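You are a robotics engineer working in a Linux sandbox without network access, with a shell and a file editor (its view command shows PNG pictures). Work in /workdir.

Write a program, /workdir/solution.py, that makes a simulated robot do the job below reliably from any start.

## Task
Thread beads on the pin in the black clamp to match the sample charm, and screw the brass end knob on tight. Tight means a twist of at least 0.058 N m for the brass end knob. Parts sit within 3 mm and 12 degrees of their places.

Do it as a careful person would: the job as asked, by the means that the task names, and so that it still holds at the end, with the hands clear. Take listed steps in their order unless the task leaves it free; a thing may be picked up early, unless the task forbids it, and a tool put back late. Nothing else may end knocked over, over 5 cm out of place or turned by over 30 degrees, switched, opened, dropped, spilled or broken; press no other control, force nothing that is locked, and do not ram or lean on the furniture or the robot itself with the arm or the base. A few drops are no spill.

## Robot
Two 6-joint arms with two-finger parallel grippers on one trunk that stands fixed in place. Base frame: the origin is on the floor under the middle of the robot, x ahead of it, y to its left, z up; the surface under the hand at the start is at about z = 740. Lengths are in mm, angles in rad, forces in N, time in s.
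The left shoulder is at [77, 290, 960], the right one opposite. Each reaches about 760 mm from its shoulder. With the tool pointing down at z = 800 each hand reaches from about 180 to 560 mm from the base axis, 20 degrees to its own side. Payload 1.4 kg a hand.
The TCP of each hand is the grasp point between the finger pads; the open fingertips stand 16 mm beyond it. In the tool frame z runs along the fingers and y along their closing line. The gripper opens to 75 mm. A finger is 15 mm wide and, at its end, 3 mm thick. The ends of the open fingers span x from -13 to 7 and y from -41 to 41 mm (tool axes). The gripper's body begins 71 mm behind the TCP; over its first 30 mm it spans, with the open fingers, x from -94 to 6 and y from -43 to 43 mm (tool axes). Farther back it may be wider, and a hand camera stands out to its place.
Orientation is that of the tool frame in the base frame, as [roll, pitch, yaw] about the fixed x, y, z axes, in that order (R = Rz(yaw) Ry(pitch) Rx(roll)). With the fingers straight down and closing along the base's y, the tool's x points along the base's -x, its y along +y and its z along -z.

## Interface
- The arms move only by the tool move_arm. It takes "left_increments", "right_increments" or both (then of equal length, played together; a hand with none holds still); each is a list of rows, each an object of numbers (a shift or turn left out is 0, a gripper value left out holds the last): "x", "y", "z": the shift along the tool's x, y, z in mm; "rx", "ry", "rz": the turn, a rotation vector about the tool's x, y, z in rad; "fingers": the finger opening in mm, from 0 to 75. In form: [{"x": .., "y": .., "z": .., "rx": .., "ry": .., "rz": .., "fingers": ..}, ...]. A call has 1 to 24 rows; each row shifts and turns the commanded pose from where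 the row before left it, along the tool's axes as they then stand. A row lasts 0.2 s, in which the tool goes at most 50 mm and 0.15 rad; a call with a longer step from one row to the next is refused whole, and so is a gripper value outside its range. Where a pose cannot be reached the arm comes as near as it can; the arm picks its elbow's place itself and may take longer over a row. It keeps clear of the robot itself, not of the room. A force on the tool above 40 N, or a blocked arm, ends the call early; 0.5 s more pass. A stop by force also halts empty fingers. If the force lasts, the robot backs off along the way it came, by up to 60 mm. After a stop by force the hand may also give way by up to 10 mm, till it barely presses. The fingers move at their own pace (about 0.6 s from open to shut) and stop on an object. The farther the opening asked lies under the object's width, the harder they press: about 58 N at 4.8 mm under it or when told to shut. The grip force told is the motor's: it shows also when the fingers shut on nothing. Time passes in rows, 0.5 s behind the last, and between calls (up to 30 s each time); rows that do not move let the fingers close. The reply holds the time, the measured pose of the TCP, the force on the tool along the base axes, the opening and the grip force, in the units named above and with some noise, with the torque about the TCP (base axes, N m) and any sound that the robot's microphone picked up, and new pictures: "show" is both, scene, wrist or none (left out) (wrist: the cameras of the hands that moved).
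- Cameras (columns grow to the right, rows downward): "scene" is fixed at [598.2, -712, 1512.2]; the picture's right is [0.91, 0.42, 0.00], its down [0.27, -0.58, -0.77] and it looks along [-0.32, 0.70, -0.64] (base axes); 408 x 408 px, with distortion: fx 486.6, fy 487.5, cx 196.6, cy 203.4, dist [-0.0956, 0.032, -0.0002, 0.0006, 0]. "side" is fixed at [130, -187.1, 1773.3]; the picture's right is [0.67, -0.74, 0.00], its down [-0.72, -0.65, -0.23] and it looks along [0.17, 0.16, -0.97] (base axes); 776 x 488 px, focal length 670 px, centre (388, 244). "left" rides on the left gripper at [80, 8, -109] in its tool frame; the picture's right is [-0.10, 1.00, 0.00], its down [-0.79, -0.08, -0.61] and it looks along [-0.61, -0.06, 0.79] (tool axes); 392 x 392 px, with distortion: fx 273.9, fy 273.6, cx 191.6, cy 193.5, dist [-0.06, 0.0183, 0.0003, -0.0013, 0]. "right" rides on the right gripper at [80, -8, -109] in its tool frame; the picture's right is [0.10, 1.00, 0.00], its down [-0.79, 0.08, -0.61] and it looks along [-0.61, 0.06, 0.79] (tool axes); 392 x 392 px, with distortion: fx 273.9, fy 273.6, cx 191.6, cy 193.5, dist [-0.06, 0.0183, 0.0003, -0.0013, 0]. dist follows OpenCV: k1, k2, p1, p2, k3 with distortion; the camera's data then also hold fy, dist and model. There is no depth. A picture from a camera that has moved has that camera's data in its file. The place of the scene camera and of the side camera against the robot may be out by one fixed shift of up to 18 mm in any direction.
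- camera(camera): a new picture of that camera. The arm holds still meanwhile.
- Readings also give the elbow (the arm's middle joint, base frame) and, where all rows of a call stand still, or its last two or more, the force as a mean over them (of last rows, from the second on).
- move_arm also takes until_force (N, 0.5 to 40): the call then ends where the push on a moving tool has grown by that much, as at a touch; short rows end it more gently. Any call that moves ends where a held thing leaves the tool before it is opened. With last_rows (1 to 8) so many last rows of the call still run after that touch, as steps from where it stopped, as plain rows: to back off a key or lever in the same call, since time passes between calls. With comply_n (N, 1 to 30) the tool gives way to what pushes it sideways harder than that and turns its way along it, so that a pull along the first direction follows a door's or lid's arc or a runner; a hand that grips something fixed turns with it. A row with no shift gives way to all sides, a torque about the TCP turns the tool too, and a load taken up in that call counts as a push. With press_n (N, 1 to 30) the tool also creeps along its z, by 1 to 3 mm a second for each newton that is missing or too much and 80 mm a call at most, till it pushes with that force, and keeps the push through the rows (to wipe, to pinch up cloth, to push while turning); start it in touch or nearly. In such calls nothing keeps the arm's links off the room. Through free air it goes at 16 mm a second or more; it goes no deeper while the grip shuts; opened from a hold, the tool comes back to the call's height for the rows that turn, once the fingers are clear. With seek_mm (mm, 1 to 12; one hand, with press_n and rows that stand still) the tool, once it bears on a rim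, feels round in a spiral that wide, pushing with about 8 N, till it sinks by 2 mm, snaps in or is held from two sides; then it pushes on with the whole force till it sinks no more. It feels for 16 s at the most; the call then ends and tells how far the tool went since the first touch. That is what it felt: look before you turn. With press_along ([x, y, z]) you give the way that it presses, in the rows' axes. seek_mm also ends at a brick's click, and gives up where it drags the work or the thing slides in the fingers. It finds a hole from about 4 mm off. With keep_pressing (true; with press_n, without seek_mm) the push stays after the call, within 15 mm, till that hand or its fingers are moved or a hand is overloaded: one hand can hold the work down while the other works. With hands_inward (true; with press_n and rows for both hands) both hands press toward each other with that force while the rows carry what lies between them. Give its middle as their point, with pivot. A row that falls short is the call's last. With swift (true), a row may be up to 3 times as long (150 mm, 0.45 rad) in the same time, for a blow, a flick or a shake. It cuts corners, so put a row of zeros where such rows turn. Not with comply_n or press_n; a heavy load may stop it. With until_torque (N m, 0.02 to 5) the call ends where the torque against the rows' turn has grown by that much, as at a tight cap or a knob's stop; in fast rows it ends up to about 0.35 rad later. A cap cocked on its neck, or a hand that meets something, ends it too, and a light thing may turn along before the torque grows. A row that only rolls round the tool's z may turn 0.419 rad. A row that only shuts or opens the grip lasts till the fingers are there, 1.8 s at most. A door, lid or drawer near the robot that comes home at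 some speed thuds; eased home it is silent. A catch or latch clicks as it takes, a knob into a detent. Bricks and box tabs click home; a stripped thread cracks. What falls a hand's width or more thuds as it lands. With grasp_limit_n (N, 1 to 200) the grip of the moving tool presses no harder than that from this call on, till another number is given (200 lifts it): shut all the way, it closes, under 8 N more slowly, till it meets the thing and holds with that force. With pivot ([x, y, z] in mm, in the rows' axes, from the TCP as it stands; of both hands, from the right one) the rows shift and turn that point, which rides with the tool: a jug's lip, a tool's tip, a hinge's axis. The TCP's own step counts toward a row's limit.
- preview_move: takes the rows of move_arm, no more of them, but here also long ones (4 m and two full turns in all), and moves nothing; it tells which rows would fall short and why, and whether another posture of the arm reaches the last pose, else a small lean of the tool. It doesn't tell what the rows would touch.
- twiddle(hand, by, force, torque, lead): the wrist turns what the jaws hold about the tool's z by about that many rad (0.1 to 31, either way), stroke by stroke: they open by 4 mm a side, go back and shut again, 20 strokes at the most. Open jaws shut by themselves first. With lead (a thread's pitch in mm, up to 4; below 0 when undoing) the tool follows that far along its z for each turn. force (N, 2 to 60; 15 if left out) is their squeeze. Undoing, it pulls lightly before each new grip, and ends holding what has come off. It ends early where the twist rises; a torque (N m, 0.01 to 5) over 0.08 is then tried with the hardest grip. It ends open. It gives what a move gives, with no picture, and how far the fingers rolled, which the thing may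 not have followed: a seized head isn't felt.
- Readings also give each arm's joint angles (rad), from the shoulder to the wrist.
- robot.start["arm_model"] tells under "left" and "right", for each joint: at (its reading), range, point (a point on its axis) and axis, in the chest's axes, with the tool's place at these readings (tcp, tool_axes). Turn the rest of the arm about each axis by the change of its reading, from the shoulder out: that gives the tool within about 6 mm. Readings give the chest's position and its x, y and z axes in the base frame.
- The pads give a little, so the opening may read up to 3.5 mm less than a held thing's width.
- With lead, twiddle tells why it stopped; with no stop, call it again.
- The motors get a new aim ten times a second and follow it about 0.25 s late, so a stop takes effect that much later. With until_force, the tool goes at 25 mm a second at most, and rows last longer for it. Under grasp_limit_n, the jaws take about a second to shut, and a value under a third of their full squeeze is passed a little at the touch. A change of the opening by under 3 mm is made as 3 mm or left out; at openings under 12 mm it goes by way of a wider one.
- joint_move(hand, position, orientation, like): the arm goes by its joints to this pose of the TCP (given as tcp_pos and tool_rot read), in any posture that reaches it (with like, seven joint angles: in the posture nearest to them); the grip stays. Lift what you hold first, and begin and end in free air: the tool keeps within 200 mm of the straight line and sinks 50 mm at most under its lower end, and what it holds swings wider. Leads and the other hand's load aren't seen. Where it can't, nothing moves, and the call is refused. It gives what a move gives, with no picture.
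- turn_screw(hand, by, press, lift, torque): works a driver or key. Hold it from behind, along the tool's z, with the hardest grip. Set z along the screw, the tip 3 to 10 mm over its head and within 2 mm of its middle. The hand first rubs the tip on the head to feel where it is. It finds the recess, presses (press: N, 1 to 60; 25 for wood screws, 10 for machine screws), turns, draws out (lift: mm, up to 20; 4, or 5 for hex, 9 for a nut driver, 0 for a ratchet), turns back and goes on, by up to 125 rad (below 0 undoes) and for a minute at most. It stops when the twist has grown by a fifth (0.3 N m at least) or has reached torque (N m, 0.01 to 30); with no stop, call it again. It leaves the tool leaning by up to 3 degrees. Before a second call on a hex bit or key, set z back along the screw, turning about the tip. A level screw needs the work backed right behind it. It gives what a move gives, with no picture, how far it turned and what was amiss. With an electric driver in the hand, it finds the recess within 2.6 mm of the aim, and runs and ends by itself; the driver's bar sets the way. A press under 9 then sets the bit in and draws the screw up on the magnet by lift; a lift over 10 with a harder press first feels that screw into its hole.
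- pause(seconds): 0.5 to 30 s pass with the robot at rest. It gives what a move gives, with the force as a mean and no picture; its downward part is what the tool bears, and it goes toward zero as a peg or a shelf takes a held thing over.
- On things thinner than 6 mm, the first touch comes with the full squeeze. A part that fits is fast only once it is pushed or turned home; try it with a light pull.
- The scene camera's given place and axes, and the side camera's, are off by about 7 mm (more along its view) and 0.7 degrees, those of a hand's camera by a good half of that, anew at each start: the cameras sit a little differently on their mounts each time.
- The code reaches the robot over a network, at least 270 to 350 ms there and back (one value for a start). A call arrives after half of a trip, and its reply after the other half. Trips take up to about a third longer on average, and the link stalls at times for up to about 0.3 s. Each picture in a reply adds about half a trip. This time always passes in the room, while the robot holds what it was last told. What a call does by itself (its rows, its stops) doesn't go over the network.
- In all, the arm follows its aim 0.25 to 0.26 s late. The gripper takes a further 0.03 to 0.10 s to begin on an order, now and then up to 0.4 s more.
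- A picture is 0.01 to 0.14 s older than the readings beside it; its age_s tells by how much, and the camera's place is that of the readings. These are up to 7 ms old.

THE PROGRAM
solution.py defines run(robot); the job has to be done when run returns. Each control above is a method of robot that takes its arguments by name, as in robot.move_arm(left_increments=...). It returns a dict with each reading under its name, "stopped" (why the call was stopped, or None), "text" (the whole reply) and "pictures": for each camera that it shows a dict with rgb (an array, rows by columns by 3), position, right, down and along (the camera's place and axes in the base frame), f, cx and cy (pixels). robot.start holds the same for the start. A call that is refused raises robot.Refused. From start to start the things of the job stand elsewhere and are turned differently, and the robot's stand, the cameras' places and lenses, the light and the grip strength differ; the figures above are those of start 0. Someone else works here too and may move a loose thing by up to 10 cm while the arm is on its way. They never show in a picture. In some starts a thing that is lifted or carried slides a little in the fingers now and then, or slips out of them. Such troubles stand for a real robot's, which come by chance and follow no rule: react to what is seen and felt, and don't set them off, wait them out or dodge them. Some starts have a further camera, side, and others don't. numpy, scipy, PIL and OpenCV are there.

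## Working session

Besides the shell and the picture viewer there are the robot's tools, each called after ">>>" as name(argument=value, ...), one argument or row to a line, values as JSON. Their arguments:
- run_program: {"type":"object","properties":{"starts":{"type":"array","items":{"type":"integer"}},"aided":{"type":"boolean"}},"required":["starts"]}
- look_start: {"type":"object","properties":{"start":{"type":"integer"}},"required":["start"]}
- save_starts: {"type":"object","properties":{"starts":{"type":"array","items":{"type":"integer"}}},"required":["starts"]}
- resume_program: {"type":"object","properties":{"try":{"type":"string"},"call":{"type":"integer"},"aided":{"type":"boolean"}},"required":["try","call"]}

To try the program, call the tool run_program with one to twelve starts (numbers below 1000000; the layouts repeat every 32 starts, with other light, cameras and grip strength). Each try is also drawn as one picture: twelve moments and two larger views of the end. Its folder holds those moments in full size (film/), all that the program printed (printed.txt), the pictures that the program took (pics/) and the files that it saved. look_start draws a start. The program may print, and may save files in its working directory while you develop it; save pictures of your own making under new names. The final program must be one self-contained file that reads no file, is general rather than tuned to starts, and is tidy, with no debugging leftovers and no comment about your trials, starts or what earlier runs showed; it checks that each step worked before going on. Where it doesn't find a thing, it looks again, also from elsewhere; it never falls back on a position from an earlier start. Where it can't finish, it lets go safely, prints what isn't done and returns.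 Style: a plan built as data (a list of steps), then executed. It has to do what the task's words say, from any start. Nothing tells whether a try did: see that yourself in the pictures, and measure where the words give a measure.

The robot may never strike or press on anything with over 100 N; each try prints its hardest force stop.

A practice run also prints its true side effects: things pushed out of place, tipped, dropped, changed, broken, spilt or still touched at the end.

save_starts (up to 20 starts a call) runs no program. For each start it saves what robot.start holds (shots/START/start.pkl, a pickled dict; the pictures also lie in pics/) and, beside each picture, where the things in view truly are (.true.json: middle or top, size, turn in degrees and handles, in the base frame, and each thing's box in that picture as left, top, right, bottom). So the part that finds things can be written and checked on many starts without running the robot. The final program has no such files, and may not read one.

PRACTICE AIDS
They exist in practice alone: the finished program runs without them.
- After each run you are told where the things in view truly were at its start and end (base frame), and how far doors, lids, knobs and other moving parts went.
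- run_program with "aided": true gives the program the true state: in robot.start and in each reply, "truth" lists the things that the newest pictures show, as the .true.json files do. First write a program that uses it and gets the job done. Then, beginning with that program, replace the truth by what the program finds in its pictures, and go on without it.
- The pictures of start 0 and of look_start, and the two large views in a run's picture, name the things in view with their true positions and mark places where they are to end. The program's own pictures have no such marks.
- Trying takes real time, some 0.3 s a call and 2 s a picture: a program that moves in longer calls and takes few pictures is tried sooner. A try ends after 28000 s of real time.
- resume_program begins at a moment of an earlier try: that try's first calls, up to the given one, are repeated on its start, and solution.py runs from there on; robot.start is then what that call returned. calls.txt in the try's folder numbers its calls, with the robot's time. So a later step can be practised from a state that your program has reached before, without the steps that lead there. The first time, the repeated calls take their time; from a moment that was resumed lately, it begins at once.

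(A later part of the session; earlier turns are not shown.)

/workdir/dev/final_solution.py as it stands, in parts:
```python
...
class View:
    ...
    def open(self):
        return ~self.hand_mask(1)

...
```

```bash
cd /workdir; ls; wc -l solution.py dev/final_solution.py; diff solution.py dev/final_solution.py; free -m
```

```text
dev
pics
runs
shots
solution.py
src
start0
  2210 solution.py
  2237 dev/final_solution.py
  4447 total
1119a1120,1130
> def place_by_size(view, shape, middle, axes):
>     """Where on the line of sight through middle a shape lies, judged by how large it looks."""
>     camera = view.camera()[0]
>     for _ in range(5):
>         pixels, normals = outline(view, shape, middle, axes)
>         shift, swell, _, _ = fit_outline(view, pixels, normals)
>         radius = ((pixels - view.project(middle)) * normals).sum(1).mean()
>         middle = camera + (moved_to(view, middle, view.project(middle) + shift) - camera) * radius / (radius + swell)
>     return middle
> 
> 
1245,1246c1256,1257
< def bare_pin(view, middle):
<     """How clearly a picture shows the bare pin round about middle."""
---
> def bare_pin(view, middle, span):
>     """How clearly a picture shows the bare pin within span mm to either side of middle."""
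1250c1261,1262
<     ridge = brass_ridge(view, line[:, None] + np.arange(-10 * scale, 10 * scale, 0.25)[:, None] * side, scale)[1]
---
>     reach = (span + 3) * scale
>     ridge = brass_ridge(view, line[:, None] + np.arange(-reach, reach, 0.25)[:, None] * side, scale)[1]
1609c1621
<     """Correct a lying part's place by one more picture; returns by how much."""
---
>     """Correct a lying part's place by one more picture, which is returned."""
1617,1618c1629,1630
<     before, part.middle = part.middle, meet([view], [places[np.argmax(scores)]], part.middle, spread)[0]
<     return np.linalg.norm(part.middle - before)
---
>     part.middle = meet([view], [places[np.argmax(scores)]], part.middle, spread)[0]
>     return view
1651,1653c1663,1670
<     """From over the part: bring the fingers round it and shut them."""
<     arm, part = grip.arm, grip.part
<     if sight(arm, part, 14, (4, 4, 1.5)) > 7 and len(part.tried) < 3:
---
>     """From over the part: bring the fingers round it and shut them.
> 
>     A flat line of sight tells distance ill, so the part's place is the median of three guesses: the one so far,
>     the steepest picture's once the ground has been felt, and the one from the part's apparent size.
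>     """
>     arm, part, expected = grip.arm, grip.part, grip.part.middle
>     steep = sight(arm, part, 14, (4, 4, 1.5))
>     if np.linalg.norm(part.middle - expected) > 7 and len(part.tried) < 3:
1654a1672
>     pixel = steep.project(part.middle)
1657c1675
<         sight(arm, part, 6, (2, 2, 0.7))
---
>         near = sight(arm, part, 6, (2, 2, 0.7))
1661c1679,1681
<         part.middle = np.r_[part.middle[:2], height]
---
>         guesses = (part.middle, steep.on_level(pixel[None], height)[0],
>                    place_by_size(near, part.shape, part.middle, part.axes))
>         part.middle = np.r_[np.median(guesses, axis=0)[:2], height]
1773,1777c1793,1796
<     def is_caught(self):
<         """Whether the pin stays in the middle of a bead that is nudged aside; one that only looks in line does not."""
<         arm, mouth = self.arm, self.grip.mouth
<         start, across = arm.point(mouth), unit(np.cross(self.tip - arm.camera()[0], UP))
<         arm.settle(start + 5 * across, mouth, shares(self.yaw, 2, 0.8, 2), tries=3)
---
>     def is_in_line(self, place):
>         """Move the mouth toward place; returns whether the bare pin then shows right under the bead."""
>         arm, grip = self.arm, self.grip
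>         arm.settle(place, grip.mouth, shares(self.yaw, 2, 0.8, 2), tries=3)
1779,1781c1798,1808
<         apart = across @ (check_hold(self.grip, view) - self.tip_in(view, self.tip, 3 - self.miss()[2]))
<         arm.settle(start, mouth, (1.5, 1.5, 2), tries=3)
<         return abs(apart) < 3
---
>         middle = check_hold(grip, view)
>         ray = middle - view.camera()[0]
>         hidden = grip.part.shape.below - 8 * ray[2] / np.hypot(*ray[:2])
>         return bare_pin(view, middle - (hidden + 3) * UP, 2.5) > 0.3
> 
>     def is_caught(self):
>         """Whether the pin follows a bead that is nudged to both sides; it does not if the bead only looks in line."""
>         start, across = self.arm.point(self.grip.mouth), turn(2, self.yaw)[:, 1]
>         follows = all(self.is_in_line(start + nudge * across) for nudge in (4.5, -4.5))
>         self.arm.settle(start, self.grip.mouth, (1.5, 1.5, 2), tries=3)
>         return follows
2021c2048
<         return all(bare_pin(view, middle) < 0.8 or front_colours(view, middle)[COLOURS.index(colour)] > 0.75
---
>         return all(bare_pin(view, middle, 7) < 0.8 or front_colours(view, middle)[COLOURS.index(colour)] > 0.75
               total        used        free      shared  buff/cache   available
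Mem:            3984         391        2662          13        1180        3593
Swap:              0           0           0
```

```bash
cd /workdir; cp dev/final_solution.py solution.py; cp solution.py /tmp/solution_033.py; rm -rf /tmp/src_033; cp -r src /tmp/src_033; cd dev; python unused.py final_solution.py; python -c "import ast;ast.parse(open('/workdir/solution.py').read())"; sed -n 1745,1900p ../solution.py
```

```text
undefined set()
while: [1366, 1607, 876]
        grip = self.grip
        own, side = self.arm.look(), self.watcher.look()
        middle = check_hold(grip, own)
        tip, self.watched_tip = self.tip_in(own, self.tip, covered), self.tip_in(side, self.watched_tip, covered)
        way = unit((tip - own.camera()[0]) * (1, 1, covered is None))
        shift, (place, axes) = self.watched_tip - tip, self.arm.pose(own.joints)
        near = hand_pieces(round(self.arm.opening))[int(axes[:, 1] @ (side.camera()[0] - middle) > 0)]
        hidden = np.zeros(side.light.shape, np.uint8)
        fill_hull(hidden, side.project(place + shift + near @ axes.T), 1)
        (far, high), score = seen_aside(side, grip.part, middle + shift, axes @ grip.part_axes, way, grown(hidden, 2),
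                                        4.0 if covered else 1.5)
        self.tip = tip - far * way - high * UP
        return score > 0.33

    def miss(self):
        """From where the mouth would get by sinking to the tip: along the yaw, across it; and the gap."""
        gap = self.arm.point(self.grip.mouth)[2] - self.tip[2]
        landing = self.arm.point(self.grip.mouth) + gap * self.arm.sinking_way(self.grip.mouth)
        return np.r_[(self.tip - landing) @ turn(2, self.yaw)[:, :2], gap]

    def line_up(self, offset):
        """Bring the mouth to where sinking takes it onto the tip, but for an offset along and across the yaw.

        Returns whether it got near enough there to try.
        """
        arm, grip = self.arm, self.grip
        if not self.measure():
            return False
        for _ in range(6):
            way = arm.sinking_way(grip.mouth)
            slant = np.eye(3) + np.outer(way * (1, 1, 0), UP)
            arm.settle(self.tip + turn(2, self.yaw)[:, :2] @ offset - GAP * way, grip.mouth,
                       shares(self.yaw, 0.4, 0.25, 2.5) @ slant, tries=16)
            if not self.measure(covered=0):
                return False
            if np.hypot(*(self.miss()[:2] + offset)) < self.leeway:
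                break
        return np.hypot(*(self.miss()[:2] + offset)) < 3 * self.leeway

    def enter(self, depth):
        """Sink onto the pin; returns whether the tip is now in the hole, which it enters by depth."""
        self.arm.sink(self.miss()[2] + depth + 1, self.grip.mouth)
        if self.grip.part.shape is not KNOB:
            return -self.miss()[2] > 0.65 * depth and self.is_caught()
        self.measure(covered=max(-self.miss()[2], 0) + 3)
        offset = (self.tip - self.arm.point(self.grip.mouth)) @ turn(2, self.yaw)
        return (0.65 * depth < offset[2] < depth + 4 and np.hypot(*offset[:2]) < 4) or self.draws_pin()

    def is_in_line(self, place):
        """Move the mouth toward place; returns whether the bare pin then shows right under the bead."""
        arm, grip = self.arm, self.grip
        arm.settle(place, grip.mouth, shares(self.yaw, 2, 0.8, 2), tries=3)
        view = arm.look()
        middle = check_hold(grip, view)
        ray = middle - view.camera()[0]
        hidden = grip.part.shape.below - 8 * ray[2] / np.hypot(*ray[:2])
        return bare_pin(view, middle - (hidden + 3) * UP, 2.5) > 0.3

    def is_caught(self):
        """Whether the pin follows a bead that is nudged to both sides; it does not if the bead only looks in line."""
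        start, across = self.arm.point(self.grip.mouth), turn(2, self.yaw)[:, 1]
        follows = all(self.is_in_line(start + nudge * across) for nudge in (4.5, -4.5))
        self.arm.settle(start, self.grip.mouth, (1.5, 1.5, 2), tries=3)
        return follows

    def draws_pin(self):
        """Whether the beads follow a small lift, as they do once the knob's thread has caught; if so, lower them."""
        arm, mouth = self.arm, self.grip.mouth
        before, start = self.watcher.look(), arm.point(mouth)
        arm.settle(start + 6 * UP, mouth, (2, 2, 1))
        rise = rise_between(before, self.watcher.look(), self.watched_tip + (self.world.stack_top - 25 - PIN_TIP) * UP)
        if arm.point(mouth)[2] - start[2] - rise > 2.5:
            return False
        arm.settle(start + 2 * UP, mouth, (1.5, 1.5, 1))
        arm.sink(4, mouth)
        return True


# ---------------------------------------------------------------- screwing

BEARING_DOWN = deg([0, 0.4, 0.2, 0, 0, 0])      # so that the knob never draws the pin out of its clamp


def swing(stroke, middle, held, start, end, bias=0.0):
    """Turn the hand from one yaw to another about the upright through middle."""
    yaws = np.linspace(start, end, int(abs(end - start) / deg(7)) + 2)[1:]
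    stroke.arm.follow(stroke.arm.solve(middle, aim(yaws, stroke.pitch), held), bias=bias)


def swing_back(stroke, knob, rise):
    """Take the open fingers back to the stroke's start, and measure the knob on the pin from both its ends."""
    views = [stroke.arm.look()]
    swing(stroke, knob.middle + rise * UP, KNOB_HOLD, stroke.end, stroke.start)
    views.append(stroke.arm.look())
    pixels, fills = zip(*(colour_spot(view, knob.colour, knob.middle, 14) for view in views))
    if min(fills) < 0.2:
        raise Trouble("the knob is not on the pin")
    places = [place_in(view, KNOB, moved_to(view, knob.middle, pixel), knob.axes, 5, knob.colour)[0]
              for view, pixel in zip(views, pixels)]
    knob.middle = meet(views, places, knob.middle, (6, 6, 1))[0]


def read_twist(arm, count):
    """The torque on the hand about the upright, as a mean of several readings."""
    twists = [arm.reading("wrist_torque")[2]]
    for _ in range(count - 1):
        arm.send([{}])
        twists.append(arm.reading("wrist_torque")[2])
    return np.mean(twists)


def idle_twist(stroke, knob):
    """The twist that the arm's own friction shows at the end of a stroke with open fingers."""
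    swing(stroke, knob.middle, KNOB_HOLD, stroke.start, stroke.end, BEARING_DOWN)
    return read_twist(stroke.arm, 12)


def turn_knob(stroke, knob, squeeze):
    """With the open fingers round the knob: shut them, turn it and let go; returns the twist read at the end."""
    arm = stroke.arm
    arm.settle(knob.middle, KNOB_HOLD, shares(stroke.start, 2.5, 1.8, 2))
    place, axes = arm.pose()
    held = (knob.middle - place) @ axes * (1, 0, 1)
    width = arm.fingers(0, squeeze)
    if abs(width - KNOB.width) > 2.5:
        raise Trouble("the fingers did not close on the knob as they should")
    swing(stroke, arm.point(held), held, stroke.start, stroke.end, BEARING_DOWN)
    twist = read_twist(arm, 4)
    arm.fingers(KNOB_OPENING)
    return twist


# ---------------------------------------------------------------- the job

PARKED = deg([20, -2, 5, -8, 0, 0])
SURVEY = ((200, 170, -15, 0), (230, 290, 0, 0), (420, 300, 25, 8), (620, 290, -20, 0), (630, 110, 25, -8),
          (470, 140, -35, 0), (630, 20, 10, 0), (560, -40, -10, 0), (380, 10, 15, -10), (300, -90, 20, 0),
          (210, -30, 5, 0), (200, 60, -10, 10), (300, 130, 35, 0))     # x, y, swing and roll of each look
TRIES = ((0, 0, 0), (9, -2, 0), (-5, 2, 0),       # at the pin: degrees that the watching hand moves round,
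         (4, 0, 0), (14, 0, -2), (-2, 0, 2))      # and leeways by which the aim is shifted along and across
TIGHT = 0.058               # N m
TWIST_DOUBT = 0.02          # of the twist as it is read
STROKES = 70
ATTEMPTS = 6


class Job:
    """The steps of the job. Each checks its result, raises Trouble if it fails, and may then be tried again."""

    def __init__(self, robot):
        self.arms = [Arm(robot, name) for name in SIDES]
        self.world = World(self.arms)
        self.random = np.random.default_rng(0)
        self.beads = []             # the sample's colours and shapes, from the bottom up
        self.grip = None            # of a part that must not be dropped
        self.lost_at = WORK_AREA.mean(0)
```

>>> run_program(
  starts=[225,203,178,181,183,185,191,179],
)

```text
start 225: the program ran to its end; ended at 2089 s after 1202 calls; force stops 0; side effects: none; picture: runs/033_start225/film.png
truly, at the start (base frame, mm): red round bead middle [573.0, -132.0, 749.0], turned 62.0 degrees; cream cube bead middle [274.0, 206.0, 748.0], turned 13.0 degrees; teal barrel bead middle [392.0, 7.0, 759.0], turned -178.0 degrees; yellow round bead middle [595.0, 96.0, 749.0], turned 25.0 degrees; blue cube bead middle [306.0, 70.0, 748.0], turned 124.0 degrees; cream round bead middle [506.0, -1.0, 749.0], turned -57.0 degrees; brass end knob middle [393.0, 87.0, 748.0], turned 31.0 degrees; blue barrel bead middle [355.0, -35.0, 759.0], turned -55.0 degrees; charm pin middle [465.0, 70.0, 826.0], turned -90.0 degrees; red cube bead middle [387.0, 211.0, 756.0], turned -90.0 degrees; dark bead board middle [369.0, -54.0, 747.0], turned -55.0 degrees; teal round bead middle [435.0, 211.0, 757.0], turned -90.0 degrees; pale bead board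 middle [435.0, 235.0, 747.0], turned -90.0 degrees; sample charm middle [577.0, 163.0, 825.0], turned -65.0 degrees; bearing cap middle [495.0, -392.0, 754.0], turned -90.0 degrees; bearing cap middle [495.0, -437.0, 754.0], turned -90.0 degrees
truly, at the end (base frame, mm): red round bead middle [465.0, 70.0, 791.0], turned 118.0 degrees; cream cube bead middle [464.0, 70.0, 809.0], turned 26.0 degrees; teal barrel bead middle [465.0, 70.0, 828.0], turned -158.0 degrees; yellow round bead middle [465.0, 70.0, 848.0], turned 66.0 degrees; blue cube bead middle [464.0, 70.0, 866.0], turned 117.0 degrees; cream round bead middle [464.0, 70.0, 883.0], turned -22.0 degrees; brass end knob middle [464.0, 70.0, 901.0], turned -132.0 degrees; red cube bead middle [387.0, 211.0, 756.0], turned -90.0 degrees; pale bead board middle [435.0, 235.0, 747.0], turned -90.0 degrees; bearing cap middle [495.0, -392.0, 754.0], turned -90.0 degrees; teal round bead middle [435.0, 211.0, 757.0], turned -90.0 degrees; bearing cap middle [495.0, -437.0, 754.0], turned -90.0 degrees; short bearing block middle [495.0, -482.0, 766.0], turned -90.0 degrees; short bearing block middle [495.0, -527.0, 766.0], turned -90.0 degrees; tall bearing block middle [495.0, -572.0, 771.0], turned -90.0 degrees; tall bearing block middle [495.0, -617.0, 771.0], turned -90.0 degrees
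The charm matches the sample and its knob is tight.

start 203: the program ran to its end; ended at 2214 s after 1294 calls; force stops 0; side effects: none; picture: runs/033_start203/film.png
truly, at the start (base frame, mm): red round bead middle [496.0, -185.0, 749.0], turned -18.0 degrees; cream cube bead middle [298.0, 73.0, 748.0], turned 129.0 degrees; teal barrel bead middle [441.0, -8.0, 751.0], turned 83.0 degrees; yellow round bead middle [384.0, 18.0, 750.0], turned -49.0 degrees; blue cube bead middle [251.0, -11.0, 748.0], turned -160.0 degrees; cream round bead middle [573.0, -81.0, 749.0], turned 34.0 degrees; brass end knob middle [485.0, 100.0, 748.0], turned -81.0 degrees; charm pin middle [415.0, 70.0, 826.0], turned -90.0 degrees; blue barrel bead middle [385.0, -71.0, 759.0], turned -90.0 degrees; dark bead board middle [385.0, -95.0, 747.0], turned -90.0 degrees; red cube bead middle [337.0, 211.0, 756.0], turned -90.0 degrees; teal round bead middle [385.0, 211.0, 757.0], turned -90.0 degrees; pale bead board middle [385.0, 235.0, 747.0], turned -90.0 degrees; bearing cap middle [445.0, -392.0, 754.0], turned -90.0 degrees; sample charm middle [573.0, 138.0, 825.0], turned -88.0 degrees; bearing cap middle [445.0, -437.0, 754.0], turned -90.0 degrees
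truly, at the end (base frame, mm): red round bead middle [414.0, 70.0, 791.0], turned 65.0 degrees; cream cube bead middle [414.0, 71.0, 809.0], turned 114.0 degrees; teal barrel bead middle [414.0, 70.0, 828.0], turned 48.0 degrees; yellow round bead middle [414.0, 70.0, 848.0], turned 103.0 degrees; blue cube bead middle [414.0, 70.0, 866.0], turned -158.0 degrees; cream round bead middle [414.0, 70.0, 883.0], turned 90.0 degrees; brass end knob middle [415.0, 70.0, 901.0], turned 147.0 degrees; red cube bead middle [337.0, 211.0, 756.0], turned -90.0 degrees; bearing cap middle [445.0, -392.0, 754.0], turned -90.0 degrees; bearing cap middle [445.0, -437.0, 754.0], turned -90.0 degrees; short bearing block middle [445.0, -482.0, 766.0], turned -90.0 degrees; pale bead board middle [385.0, 235.0, 747.0], turned -90.0 degrees; teal round bead middle [385.0, 211.0, 757.0], turned -90.0 degrees; short bearing block middle [445.0, -527.0, 766.0], turned -90.0 degrees; tall bearing block middle [445.0, -572.0, 771.0], turned -90.0 degrees; tall bearing block middle [445.0, -617.0, 771.0], turned -90.0 degrees
The charm matches the sample and its knob is tight.

start 178: the program ran to its end; ended at 2181 s after 1256 calls; force stops 0; side effects: none; picture: runs/033_start178/film.png
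truly, at the start (base frame, mm): red round bead middle [432.0, -3.0, 749.0], turned 39.0 degrees; cream cube bead middle [399.0, -101.0, 748.0], turned 39.0 degrees; teal barrel bead middle [611.0, -41.0, 751.0], turned 79.0 degrees; yellow round bead middle [612.0, -84.0, 749.0], turned 131.0 degrees; blue cube bead middle [353.0, -146.0, 748.0], turned 101.0 degrees; cream round bead middle [456.0, -353.0, 749.0], turned -136.0 degrees; brass end knob middle [491.0, -125.0, 749.0], turned -21.0 degrees; red cube bead middle [437.0, 61.0, 756.0], turned -90.0 degrees; blue barrel bead middle [485.0, -221.0, 759.0], turned -90.0 degrees; charm pin middle [515.0, -80.0, 826.0], turned -90.0 degrees; teal round bead middle [485.0, 61.0, 757.0], turned -90.0 degrees; dark bead board middle [485.0, -245.0, 747.0], turned -90.0 degrees; pale bead board middle [485.0, 85.0, 747.0], turned -90.0 degrees
truly, at the end (base frame, mm): red round bead middle [516.0, -81.0, 791.0], turned 33.0 degrees; cream cube bead middle [515.0, -81.0, 809.0], turned 47.0 degrees; teal barrel bead middle [515.0, -80.0, 828.0], turned 116.0 degrees; yellow round bead middle [516.0, -80.0, 848.0], turned 90.0 degrees; blue cube bead middle [516.0, -79.0, 866.0], turned 83.0 degrees; cream round bead middle [516.0, -81.0, 883.0], turned 133.0 degrees; brass end knob middle [515.0, -80.0, 901.0], turned 140.0 degrees; blue barrel bead middle [485.0, -221.0, 759.0], turned -90.0 degrees; dark bead board middle [485.0, -245.0, 747.0], turned -90.0 degrees; bearing cap middle [545.0, -542.0, 754.0], turned -90.0 degrees; bearing cap middle [545.0, -587.0, 754.0], turned -90.0 degrees; charm pin middle [515.0, -80.0, 826.0], turned -90.0 degrees
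The charm matches the sample and its knob is tight.

start 181: the program ran to its end; ended at 1904 s after 1095 calls; force stops 0; side effects: none; picture: runs/033_start181/film.png
truly, at the start (base frame, mm): red round bead middle [303.0, -180.0, 750.0], turned 72.0 degrees; cream cube bead middle [517.0, 182.0, 748.0], turned -163.0 degrees; teal barrel bead middle [249.0, -103.0, 751.0], turned 38.0 degrees; yellow round bead middle [249.0, 234.0, 749.0], turned -112.0 degrees; blue cube bead middle [390.0, -99.0, 748.0], turned -141.0 degrees; cream round bead middle [292.0, -83.0, 749.0], turned -56.0 degrees; brass end knob middle [500.0, -86.0, 748.0], turned 46.0 degrees; charm pin middle [415.0, 20.0, 826.0], turned -90.0 degrees; blue barrel bead middle [431.0, -171.0, 759.0], turned -92.0 degrees; dark bead board middle [430.0, -195.0, 747.0], turned -92.0 degrees; red cube bead middle [337.0, 161.0, 756.0], turned -90.0 degrees; teal round bead middle [385.0, 161.0, 757.0], turned -90.0 degrees; pale bead board middle [385.0, 185.0, 747.0], turned -90.0 degrees; sample charm middle [535.0, 60.0, 825.0], turned -81.0 degrees; bearing cap middle [445.0, -442.0, 754.0], turned -90.0 degrees; bearing cap middle [445.0, -487.0, 754.0], turned -90.0 degrees
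truly, at the end (base frame, mm): red round bead middle [416.0, 20.0, 791.0], turned 71.0 degrees; cream cube bead middle [415.0, 19.0, 809.0], turned 111.0 degrees; teal barrel bead middle [416.0, 20.0, 828.0], turned 28.0 degrees; yellow round bead middle [415.0, 20.0, 848.0], turned -135.0 degrees; blue cube bead middle [415.0, 20.0, 866.0], turned -160.0 degrees; cream round bead middle [415.0, 20.0, 883.0], turned -37.0 degrees; brass end knob middle [415.0, 20.0, 901.0], turned -39.0 degrees; bearing cap middle [445.0, -442.0, 754.0], turned -90.0 degrees; bearing cap middle [445.0, -487.0, 754.0], turned -90.0 degrees; short bearing block middle [445.0, -532.0, 766.0], turned -90.0 degrees; red cube bead middle [337.0, 161.0, 756.0], turned -90.0 degrees; pale bead board middle [385.0, 185.0, 747.0], turned -90.0 degrees; teal round bead middle [385.0, 161.0, 757.0], turned -90.0 degrees; dark bead board middle [430.0, -195.0, 747.0], turned -92.0 degrees; short bearing block middle [445.0, -577.0, 766.0], turned -90.0 degrees; blue barrel bead middle [431.0, -171.0, 759.0], turned -92.0 degrees
The charm matches the sample and its knob is tight.

start 183: the program ran to its end; ended at 1949 s after 1119 calls; force stops 0; side effects: none; picture: runs/033_start183/film.png
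truly, at the start (base frame, mm): red round bead middle [430.0, 107.0, 750.0], turned 140.0 degrees; cream cube bead middle [568.0, 298.0, 748.0], turned -51.0 degrees; teal barrel bead middle [400.0, 35.0, 751.0], turned -166.0 degrees; yellow round bead middle [357.0, 172.0, 749.0], turned 150.0 degrees; blue cube bead middle [406.0, 163.0, 748.0], turned 64.0 degrees; cream round bead middle [317.0, 55.0, 749.0], turned 155.0 degrees; brass end knob middle [562.0, 181.0, 748.0], turned 123.0 degrees; red cube bead middle [387.0, 261.0, 756.0], turned -90.0 degrees; teal round bead middle [435.0, 261.0, 757.0], turned -90.0 degrees; pale bead board middle [435.0, 285.0, 747.0], turned -90.0 degrees; charm pin middle [465.0, 120.0, 826.0], turned -90.0 degrees; blue barrel bead middle [435.0, -21.0, 759.0], turned -90.0 degrees; dark bead board middle [435.0, -45.0, 747.0], turned -90.0 degrees; sample charm middle [616.0, 84.0, 825.0], turned -72.0 degrees
truly, at the end (base frame, mm): red round bead middle [465.0, 120.0, 791.0], turned 67.0 degrees; cream cube bead middle [465.0, 119.0, 809.0], turned -152.0 degrees; teal barrel bead middle [464.0, 120.0, 828.0], turned 168.0 degrees; yellow round bead middle [465.0, 121.0, 848.0], turned 106.0 degrees; blue cube bead middle [464.0, 120.0, 866.0], turned 27.0 degrees; cream round bead middle [464.0, 120.0, 883.0], turned 123.0 degrees; brass end knob middle [465.0, 120.0, 901.0], turned -69.0 degrees; red cube bead middle [387.0, 261.0, 756.0], turned -90.0 degrees; teal round bead middle [435.0, 261.0, 757.0], turned -90.0 degrees; pale bead board middle [435.0, 285.0, 747.0], turned -90.0 degrees; short bearing block middle [495.0, -432.0, 766.0], turned -90.0 degrees; bearing cap middle [495.0, -387.0, 754.0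], turned -90.0 degrees; short bearing block middle [495.0, -477.0, 766.0], turned -90.0 degrees; bearing cap middle [495.0, -342.0, 754.0], turned -90.0 degrees; tall bearing block middle [495.0, -522.0, 771.0], turned -90.0 degrees; tall bearing block middle [495.0, -567.0, 771.0], turned -90.0 degrees
The charm matches the sample and its knob is tight.

start 185: the program ran to its end; ended at 2064 s after 1182 calls; force stops 0; side effects: none; picture: runs/033_start185/film.png
truly, at the start (base frame, mm): red round bead middle [247.0, 170.0, 749.0], turned -127.0 degrees; cream cube bead middle [501.0, 220.0, 748.0], turned -18.0 degrees; teal barrel bead middle [372.0, -103.0, 747.0], turned -72.0 degrees; yellow round bead middle [382.0, -152.0, 749.0], turned 121.0 degrees; blue cube bead middle [343.0, 58.0, 748.0], turned 124.0 degrees; cream round bead middle [316.0, 11.0, 749.0], turned 122.0 degrees; brass end knob middle [363.0, 8.0, 748.0], turned -40.0 degrees; red cube bead middle [337.0, 211.0, 756.0], turned -90.0 degrees; teal round bead middle [385.0, 211.0, 757.0], turned -90.0 degrees; charm pin middle [415.0, 70.0, 826.0], turned -90.0 degrees; pale bead board middle [385.0, 235.0, 747.0], turned -90.0 degrees; blue barrel bead middle [492.0, -43.0, 759.0], turned -81.0 degrees; dark bead board middle [496.0, -67.0, 747.0], turned -81.0 degrees; sample charm middle [539.0, 68.0, 825.0], turned -93.0 degrees; bearing cap middle [445.0, -392.0, 754.0], turned -90.0 degrees
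truly, at the end (base frame, mm): red round bead middle [415.0, 70.0, 791.0], turned -141.0 degrees; cream cube bead middle [414.0, 71.0, 809.0], turned -67.0 degrees; teal barrel bead middle [415.0, 70.0, 828.0], turned -87.0 degrees; yellow round bead middle [414.0, 71.0, 848.0], turned 111.0 degrees; blue cube bead middle [414.0, 70.0, 866.0], turned 161.0 degrees; cream round bead middle [414.0, 70.0, 883.0], turned 80.0 degrees; brass end knob middle [415.0, 70.0, 901.0], turned 145.0 degrees; red cube bead middle [337.0, 211.0, 756.0], turned -90.0 degrees; bearing cap middle [445.0, -392.0, 754.0], turned -90.0 degrees; pale bead board middle [385.0, 235.0, 747.0], turned -90.0 degrees; teal round bead middle [385.0, 211.0, 757.0], turned -90.0 degrees; bearing cap middle [445.0, -437.0, 754.0], turned -90.0 degrees; short bearing block middle [445.0, -482.0, 766.0], turned -90.0 degrees; short bearing block middle [445.0, -527.0, 766.0], turned -90.0 degrees; tall bearing block middle [445.0, -572.0, 771.0], turned -90.0 degrees; tall bearing block middle [445.0, -617.0, 771.0], turned -90.0 degrees
The charm matches the sample and its knob is tight.

start 191: the program ran to its end; ended at 2804 s after 1642 calls; force stops 0; side effects: none; picture: runs/033_start191/film.png
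truly, at the start (base frame, mm): red round bead middle [271.0, 215.0, 749.0], turned 64.0 degrees; cream cube bead middle [262.0, -11.0, 748.0], turned 44.0 degrees; teal barrel bead middle [327.0, -134.0, 759.0], turned 91.0 degrees; yellow round bead middle [397.0, 133.0, 750.0], turned -115.0 degrees; blue cube bead middle [515.0, 288.0, 756.0], turned 88.0 degrees; cream round bead middle [495.0, 24.0, 749.0], turned -106.0 degrees; brass end knob middle [294.0, 87.0, 748.0], turned 46.0 degrees; blue barrel bead middle [338.0, -99.0, 759.0], turned -99.0 degrees; charm pin middle [415.0, 70.0, 826.0], turned -90.0 degrees; red cube bead middle [436.0, 258.0, 756.0], turned -113.0 degrees; dark bead board middle [334.0, -122.0, 747.0], turned -99.0 degrees; teal round bead middle [481.0, 239.0, 757.0], turned -113.0 degrees; pale bead board middle [490.0, 261.0, 747.0], turned -113.0 degrees; sample charm middle [559.0, 73.0, 825.0], turned -63.0 degrees
truly, at the end (base frame, mm): red round bead middle [414.0, 70.0, 791.0], turned 66.0 degrees; cream cube bead middle [414.0, 70.0, 809.0], turned -16.0 degrees; teal barrel bead middle [414.0, 70.0, 828.0], turned 110.0 degrees; yellow round bead middle [414.0, 71.0, 848.0], turned -141.0 degrees; blue cube bead middle [414.0, 71.0, 866.0], turned 24.0 degrees; cream round bead middle [414.0, 70.0, 883.0], turned -111.0 degrees; brass end knob middle [414.0, 70.0, 901.0], turned -82.0 degrees; bearing cap middle [445.0, -392.0, 754.0], turned -90.0 degrees; bearing cap middle [445.0, -437.0, 754.0], turned -90.0 degrees; short bearing block middle [445.0, -482.0, 766.0], turned -90.0 degrees; red cube bead middle [437.0, 257.0, 756.0], turned -113.0 degrees; short bearing block middle [445.0, -527.0, 766.0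], turned -90.0 degrees; teal round bead middle [481.0, 239.0, 757.0], turned -113.0 degrees; tall bearing block middle [445.0, -572.0, 771.0], turned -90.0 degrees; pale bead board middle [490.0, 261.0, 747.0], turned -113.0 degrees; tall bearing block middle [445.0, -617.0, 771.0], turned -90.0 degrees
Trouble at the step 'thread the red round bead': the fingers do not get round the red part.
The charm matches the sample and its knob is tight.

start 179: the program ran to its end; ended at 1838 s after 1090 calls; force stops 0; side effects: none; picture: runs/033_start179/film.png
truly, at the start (base frame, mm): red round bead middle [553.0, 201.0, 749.0], turned 35.0 degrees; cream cube bead middle [415.0, 141.0, 748.0], turned 72.0 degrees; teal barrel bead middle [367.0, 158.0, 751.0], turned -154.0 degrees; yellow round bead middle [629.0, 251.0, 749.0], turned -34.0 degrees; blue cube bead middle [407.0, 384.0, 748.0], turned -160.0 degrees; cream round bead middle [507.0, 51.0, 749.0], turned -156.0 degrees; brass end knob middle [452.0, 186.0, 748.0], turned -116.0 degrees; red cube bead middle [437.0, 261.0, 756.0], turned -90.0 degrees; blue barrel bead middle [485.0, -21.0, 759.0], turned -90.0 degrees; teal round bead middle [485.0, 261.0, 757.0], turned -90.0 degrees; pale bead board middle [485.0, 285.0, 747.0], turned -90.0 degrees; dark bead board middle [485.0, -45.0, 747.0], turned -90.0 degrees; charm pin middle [515.0, 120.0, 826.0], turned -90.0 degrees; sample charm middle [608.0, 132.0, 825.0], turned -67.0 degrees
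truly, at the end (base frame, mm): red round bead middle [515.0, 120.0, 791.0], turned -34.0 degrees; cream cube bead middle [514.0, 120.0, 809.0], turned 31.0 degrees; teal barrel bead middle [514.0, 120.0, 828.0], turned -176.0 degrees; yellow round bead middle [514.0, 120.0, 848.0], turned -67.0 degrees; blue cube bead middle [514.0, 120.0, 866.0], turned 118.0 degrees; cream round bead middle [514.0, 120.0, 883.0], turned 92.0 degrees; brass end knob middle [514.0, 120.0, 901.0], turned -7.0 degrees; red cube bead middle [437.0, 261.0, 756.0], turned -90.0 degrees; teal round bead middle [485.0, 261.0, 757.0], turned -90.0 degrees; pale bead board middle [485.0, 285.0, 747.0], turned -90.0 degrees; short bearing block middle [545.0, -432.0, 766.0], turned -90.0 degrees; bearing cap middle [545.0, -387.0, 754.0], turned -90.0 degrees; bearing cap middle [545.0, -342.0, 754.0], turned -90.0 degrees; short bearing block middle [545.0, -477.0, 766.0], turned -90.0 degrees; tall bearing block middle [545.0, -522.0, 771.0], turned -90.0 degrees; tall bearing block middle [545.0, -567.0, 771.0], turned -90.0 degrees
The charm matches the sample and its knob is tight.
```

```bash
cd /workdir; cmp solution.py /tmp/solution_033.py && echo same; ls runs | grep 033; for d in runs/033_*; do echo $d; cat $d/printed.txt; done; free -m
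```

```text
same
033_start178
033_start179
033_start181
033_start183
033_start185
033_start191
033_start203
033_start225
runs/033_start178
The charm matches the sample and its knob is tight.
runs/033_start179
The charm matches the sample and its knob is tight.
runs/033_start181
The charm matches the sample and its knob is tight.
runs/033_start183
The charm matches the sample and its knob is tight.
runs/033_start185
The charm matches the sample and its knob is tight.
runs/033_start191
Trouble at the step 'thread the red round bead': the fingers do not get round the red part.
The charm matches the sample and its knob is tight.
runs/033_start203
The charm matches the sample and its knob is tight.
runs/033_start225
The charm matches the sample and its knob is tight.
               total        used        free      shared  buff/cache   available
Mem:            3984         345        3674          13         177        3639
Swap:              0           0           0
```

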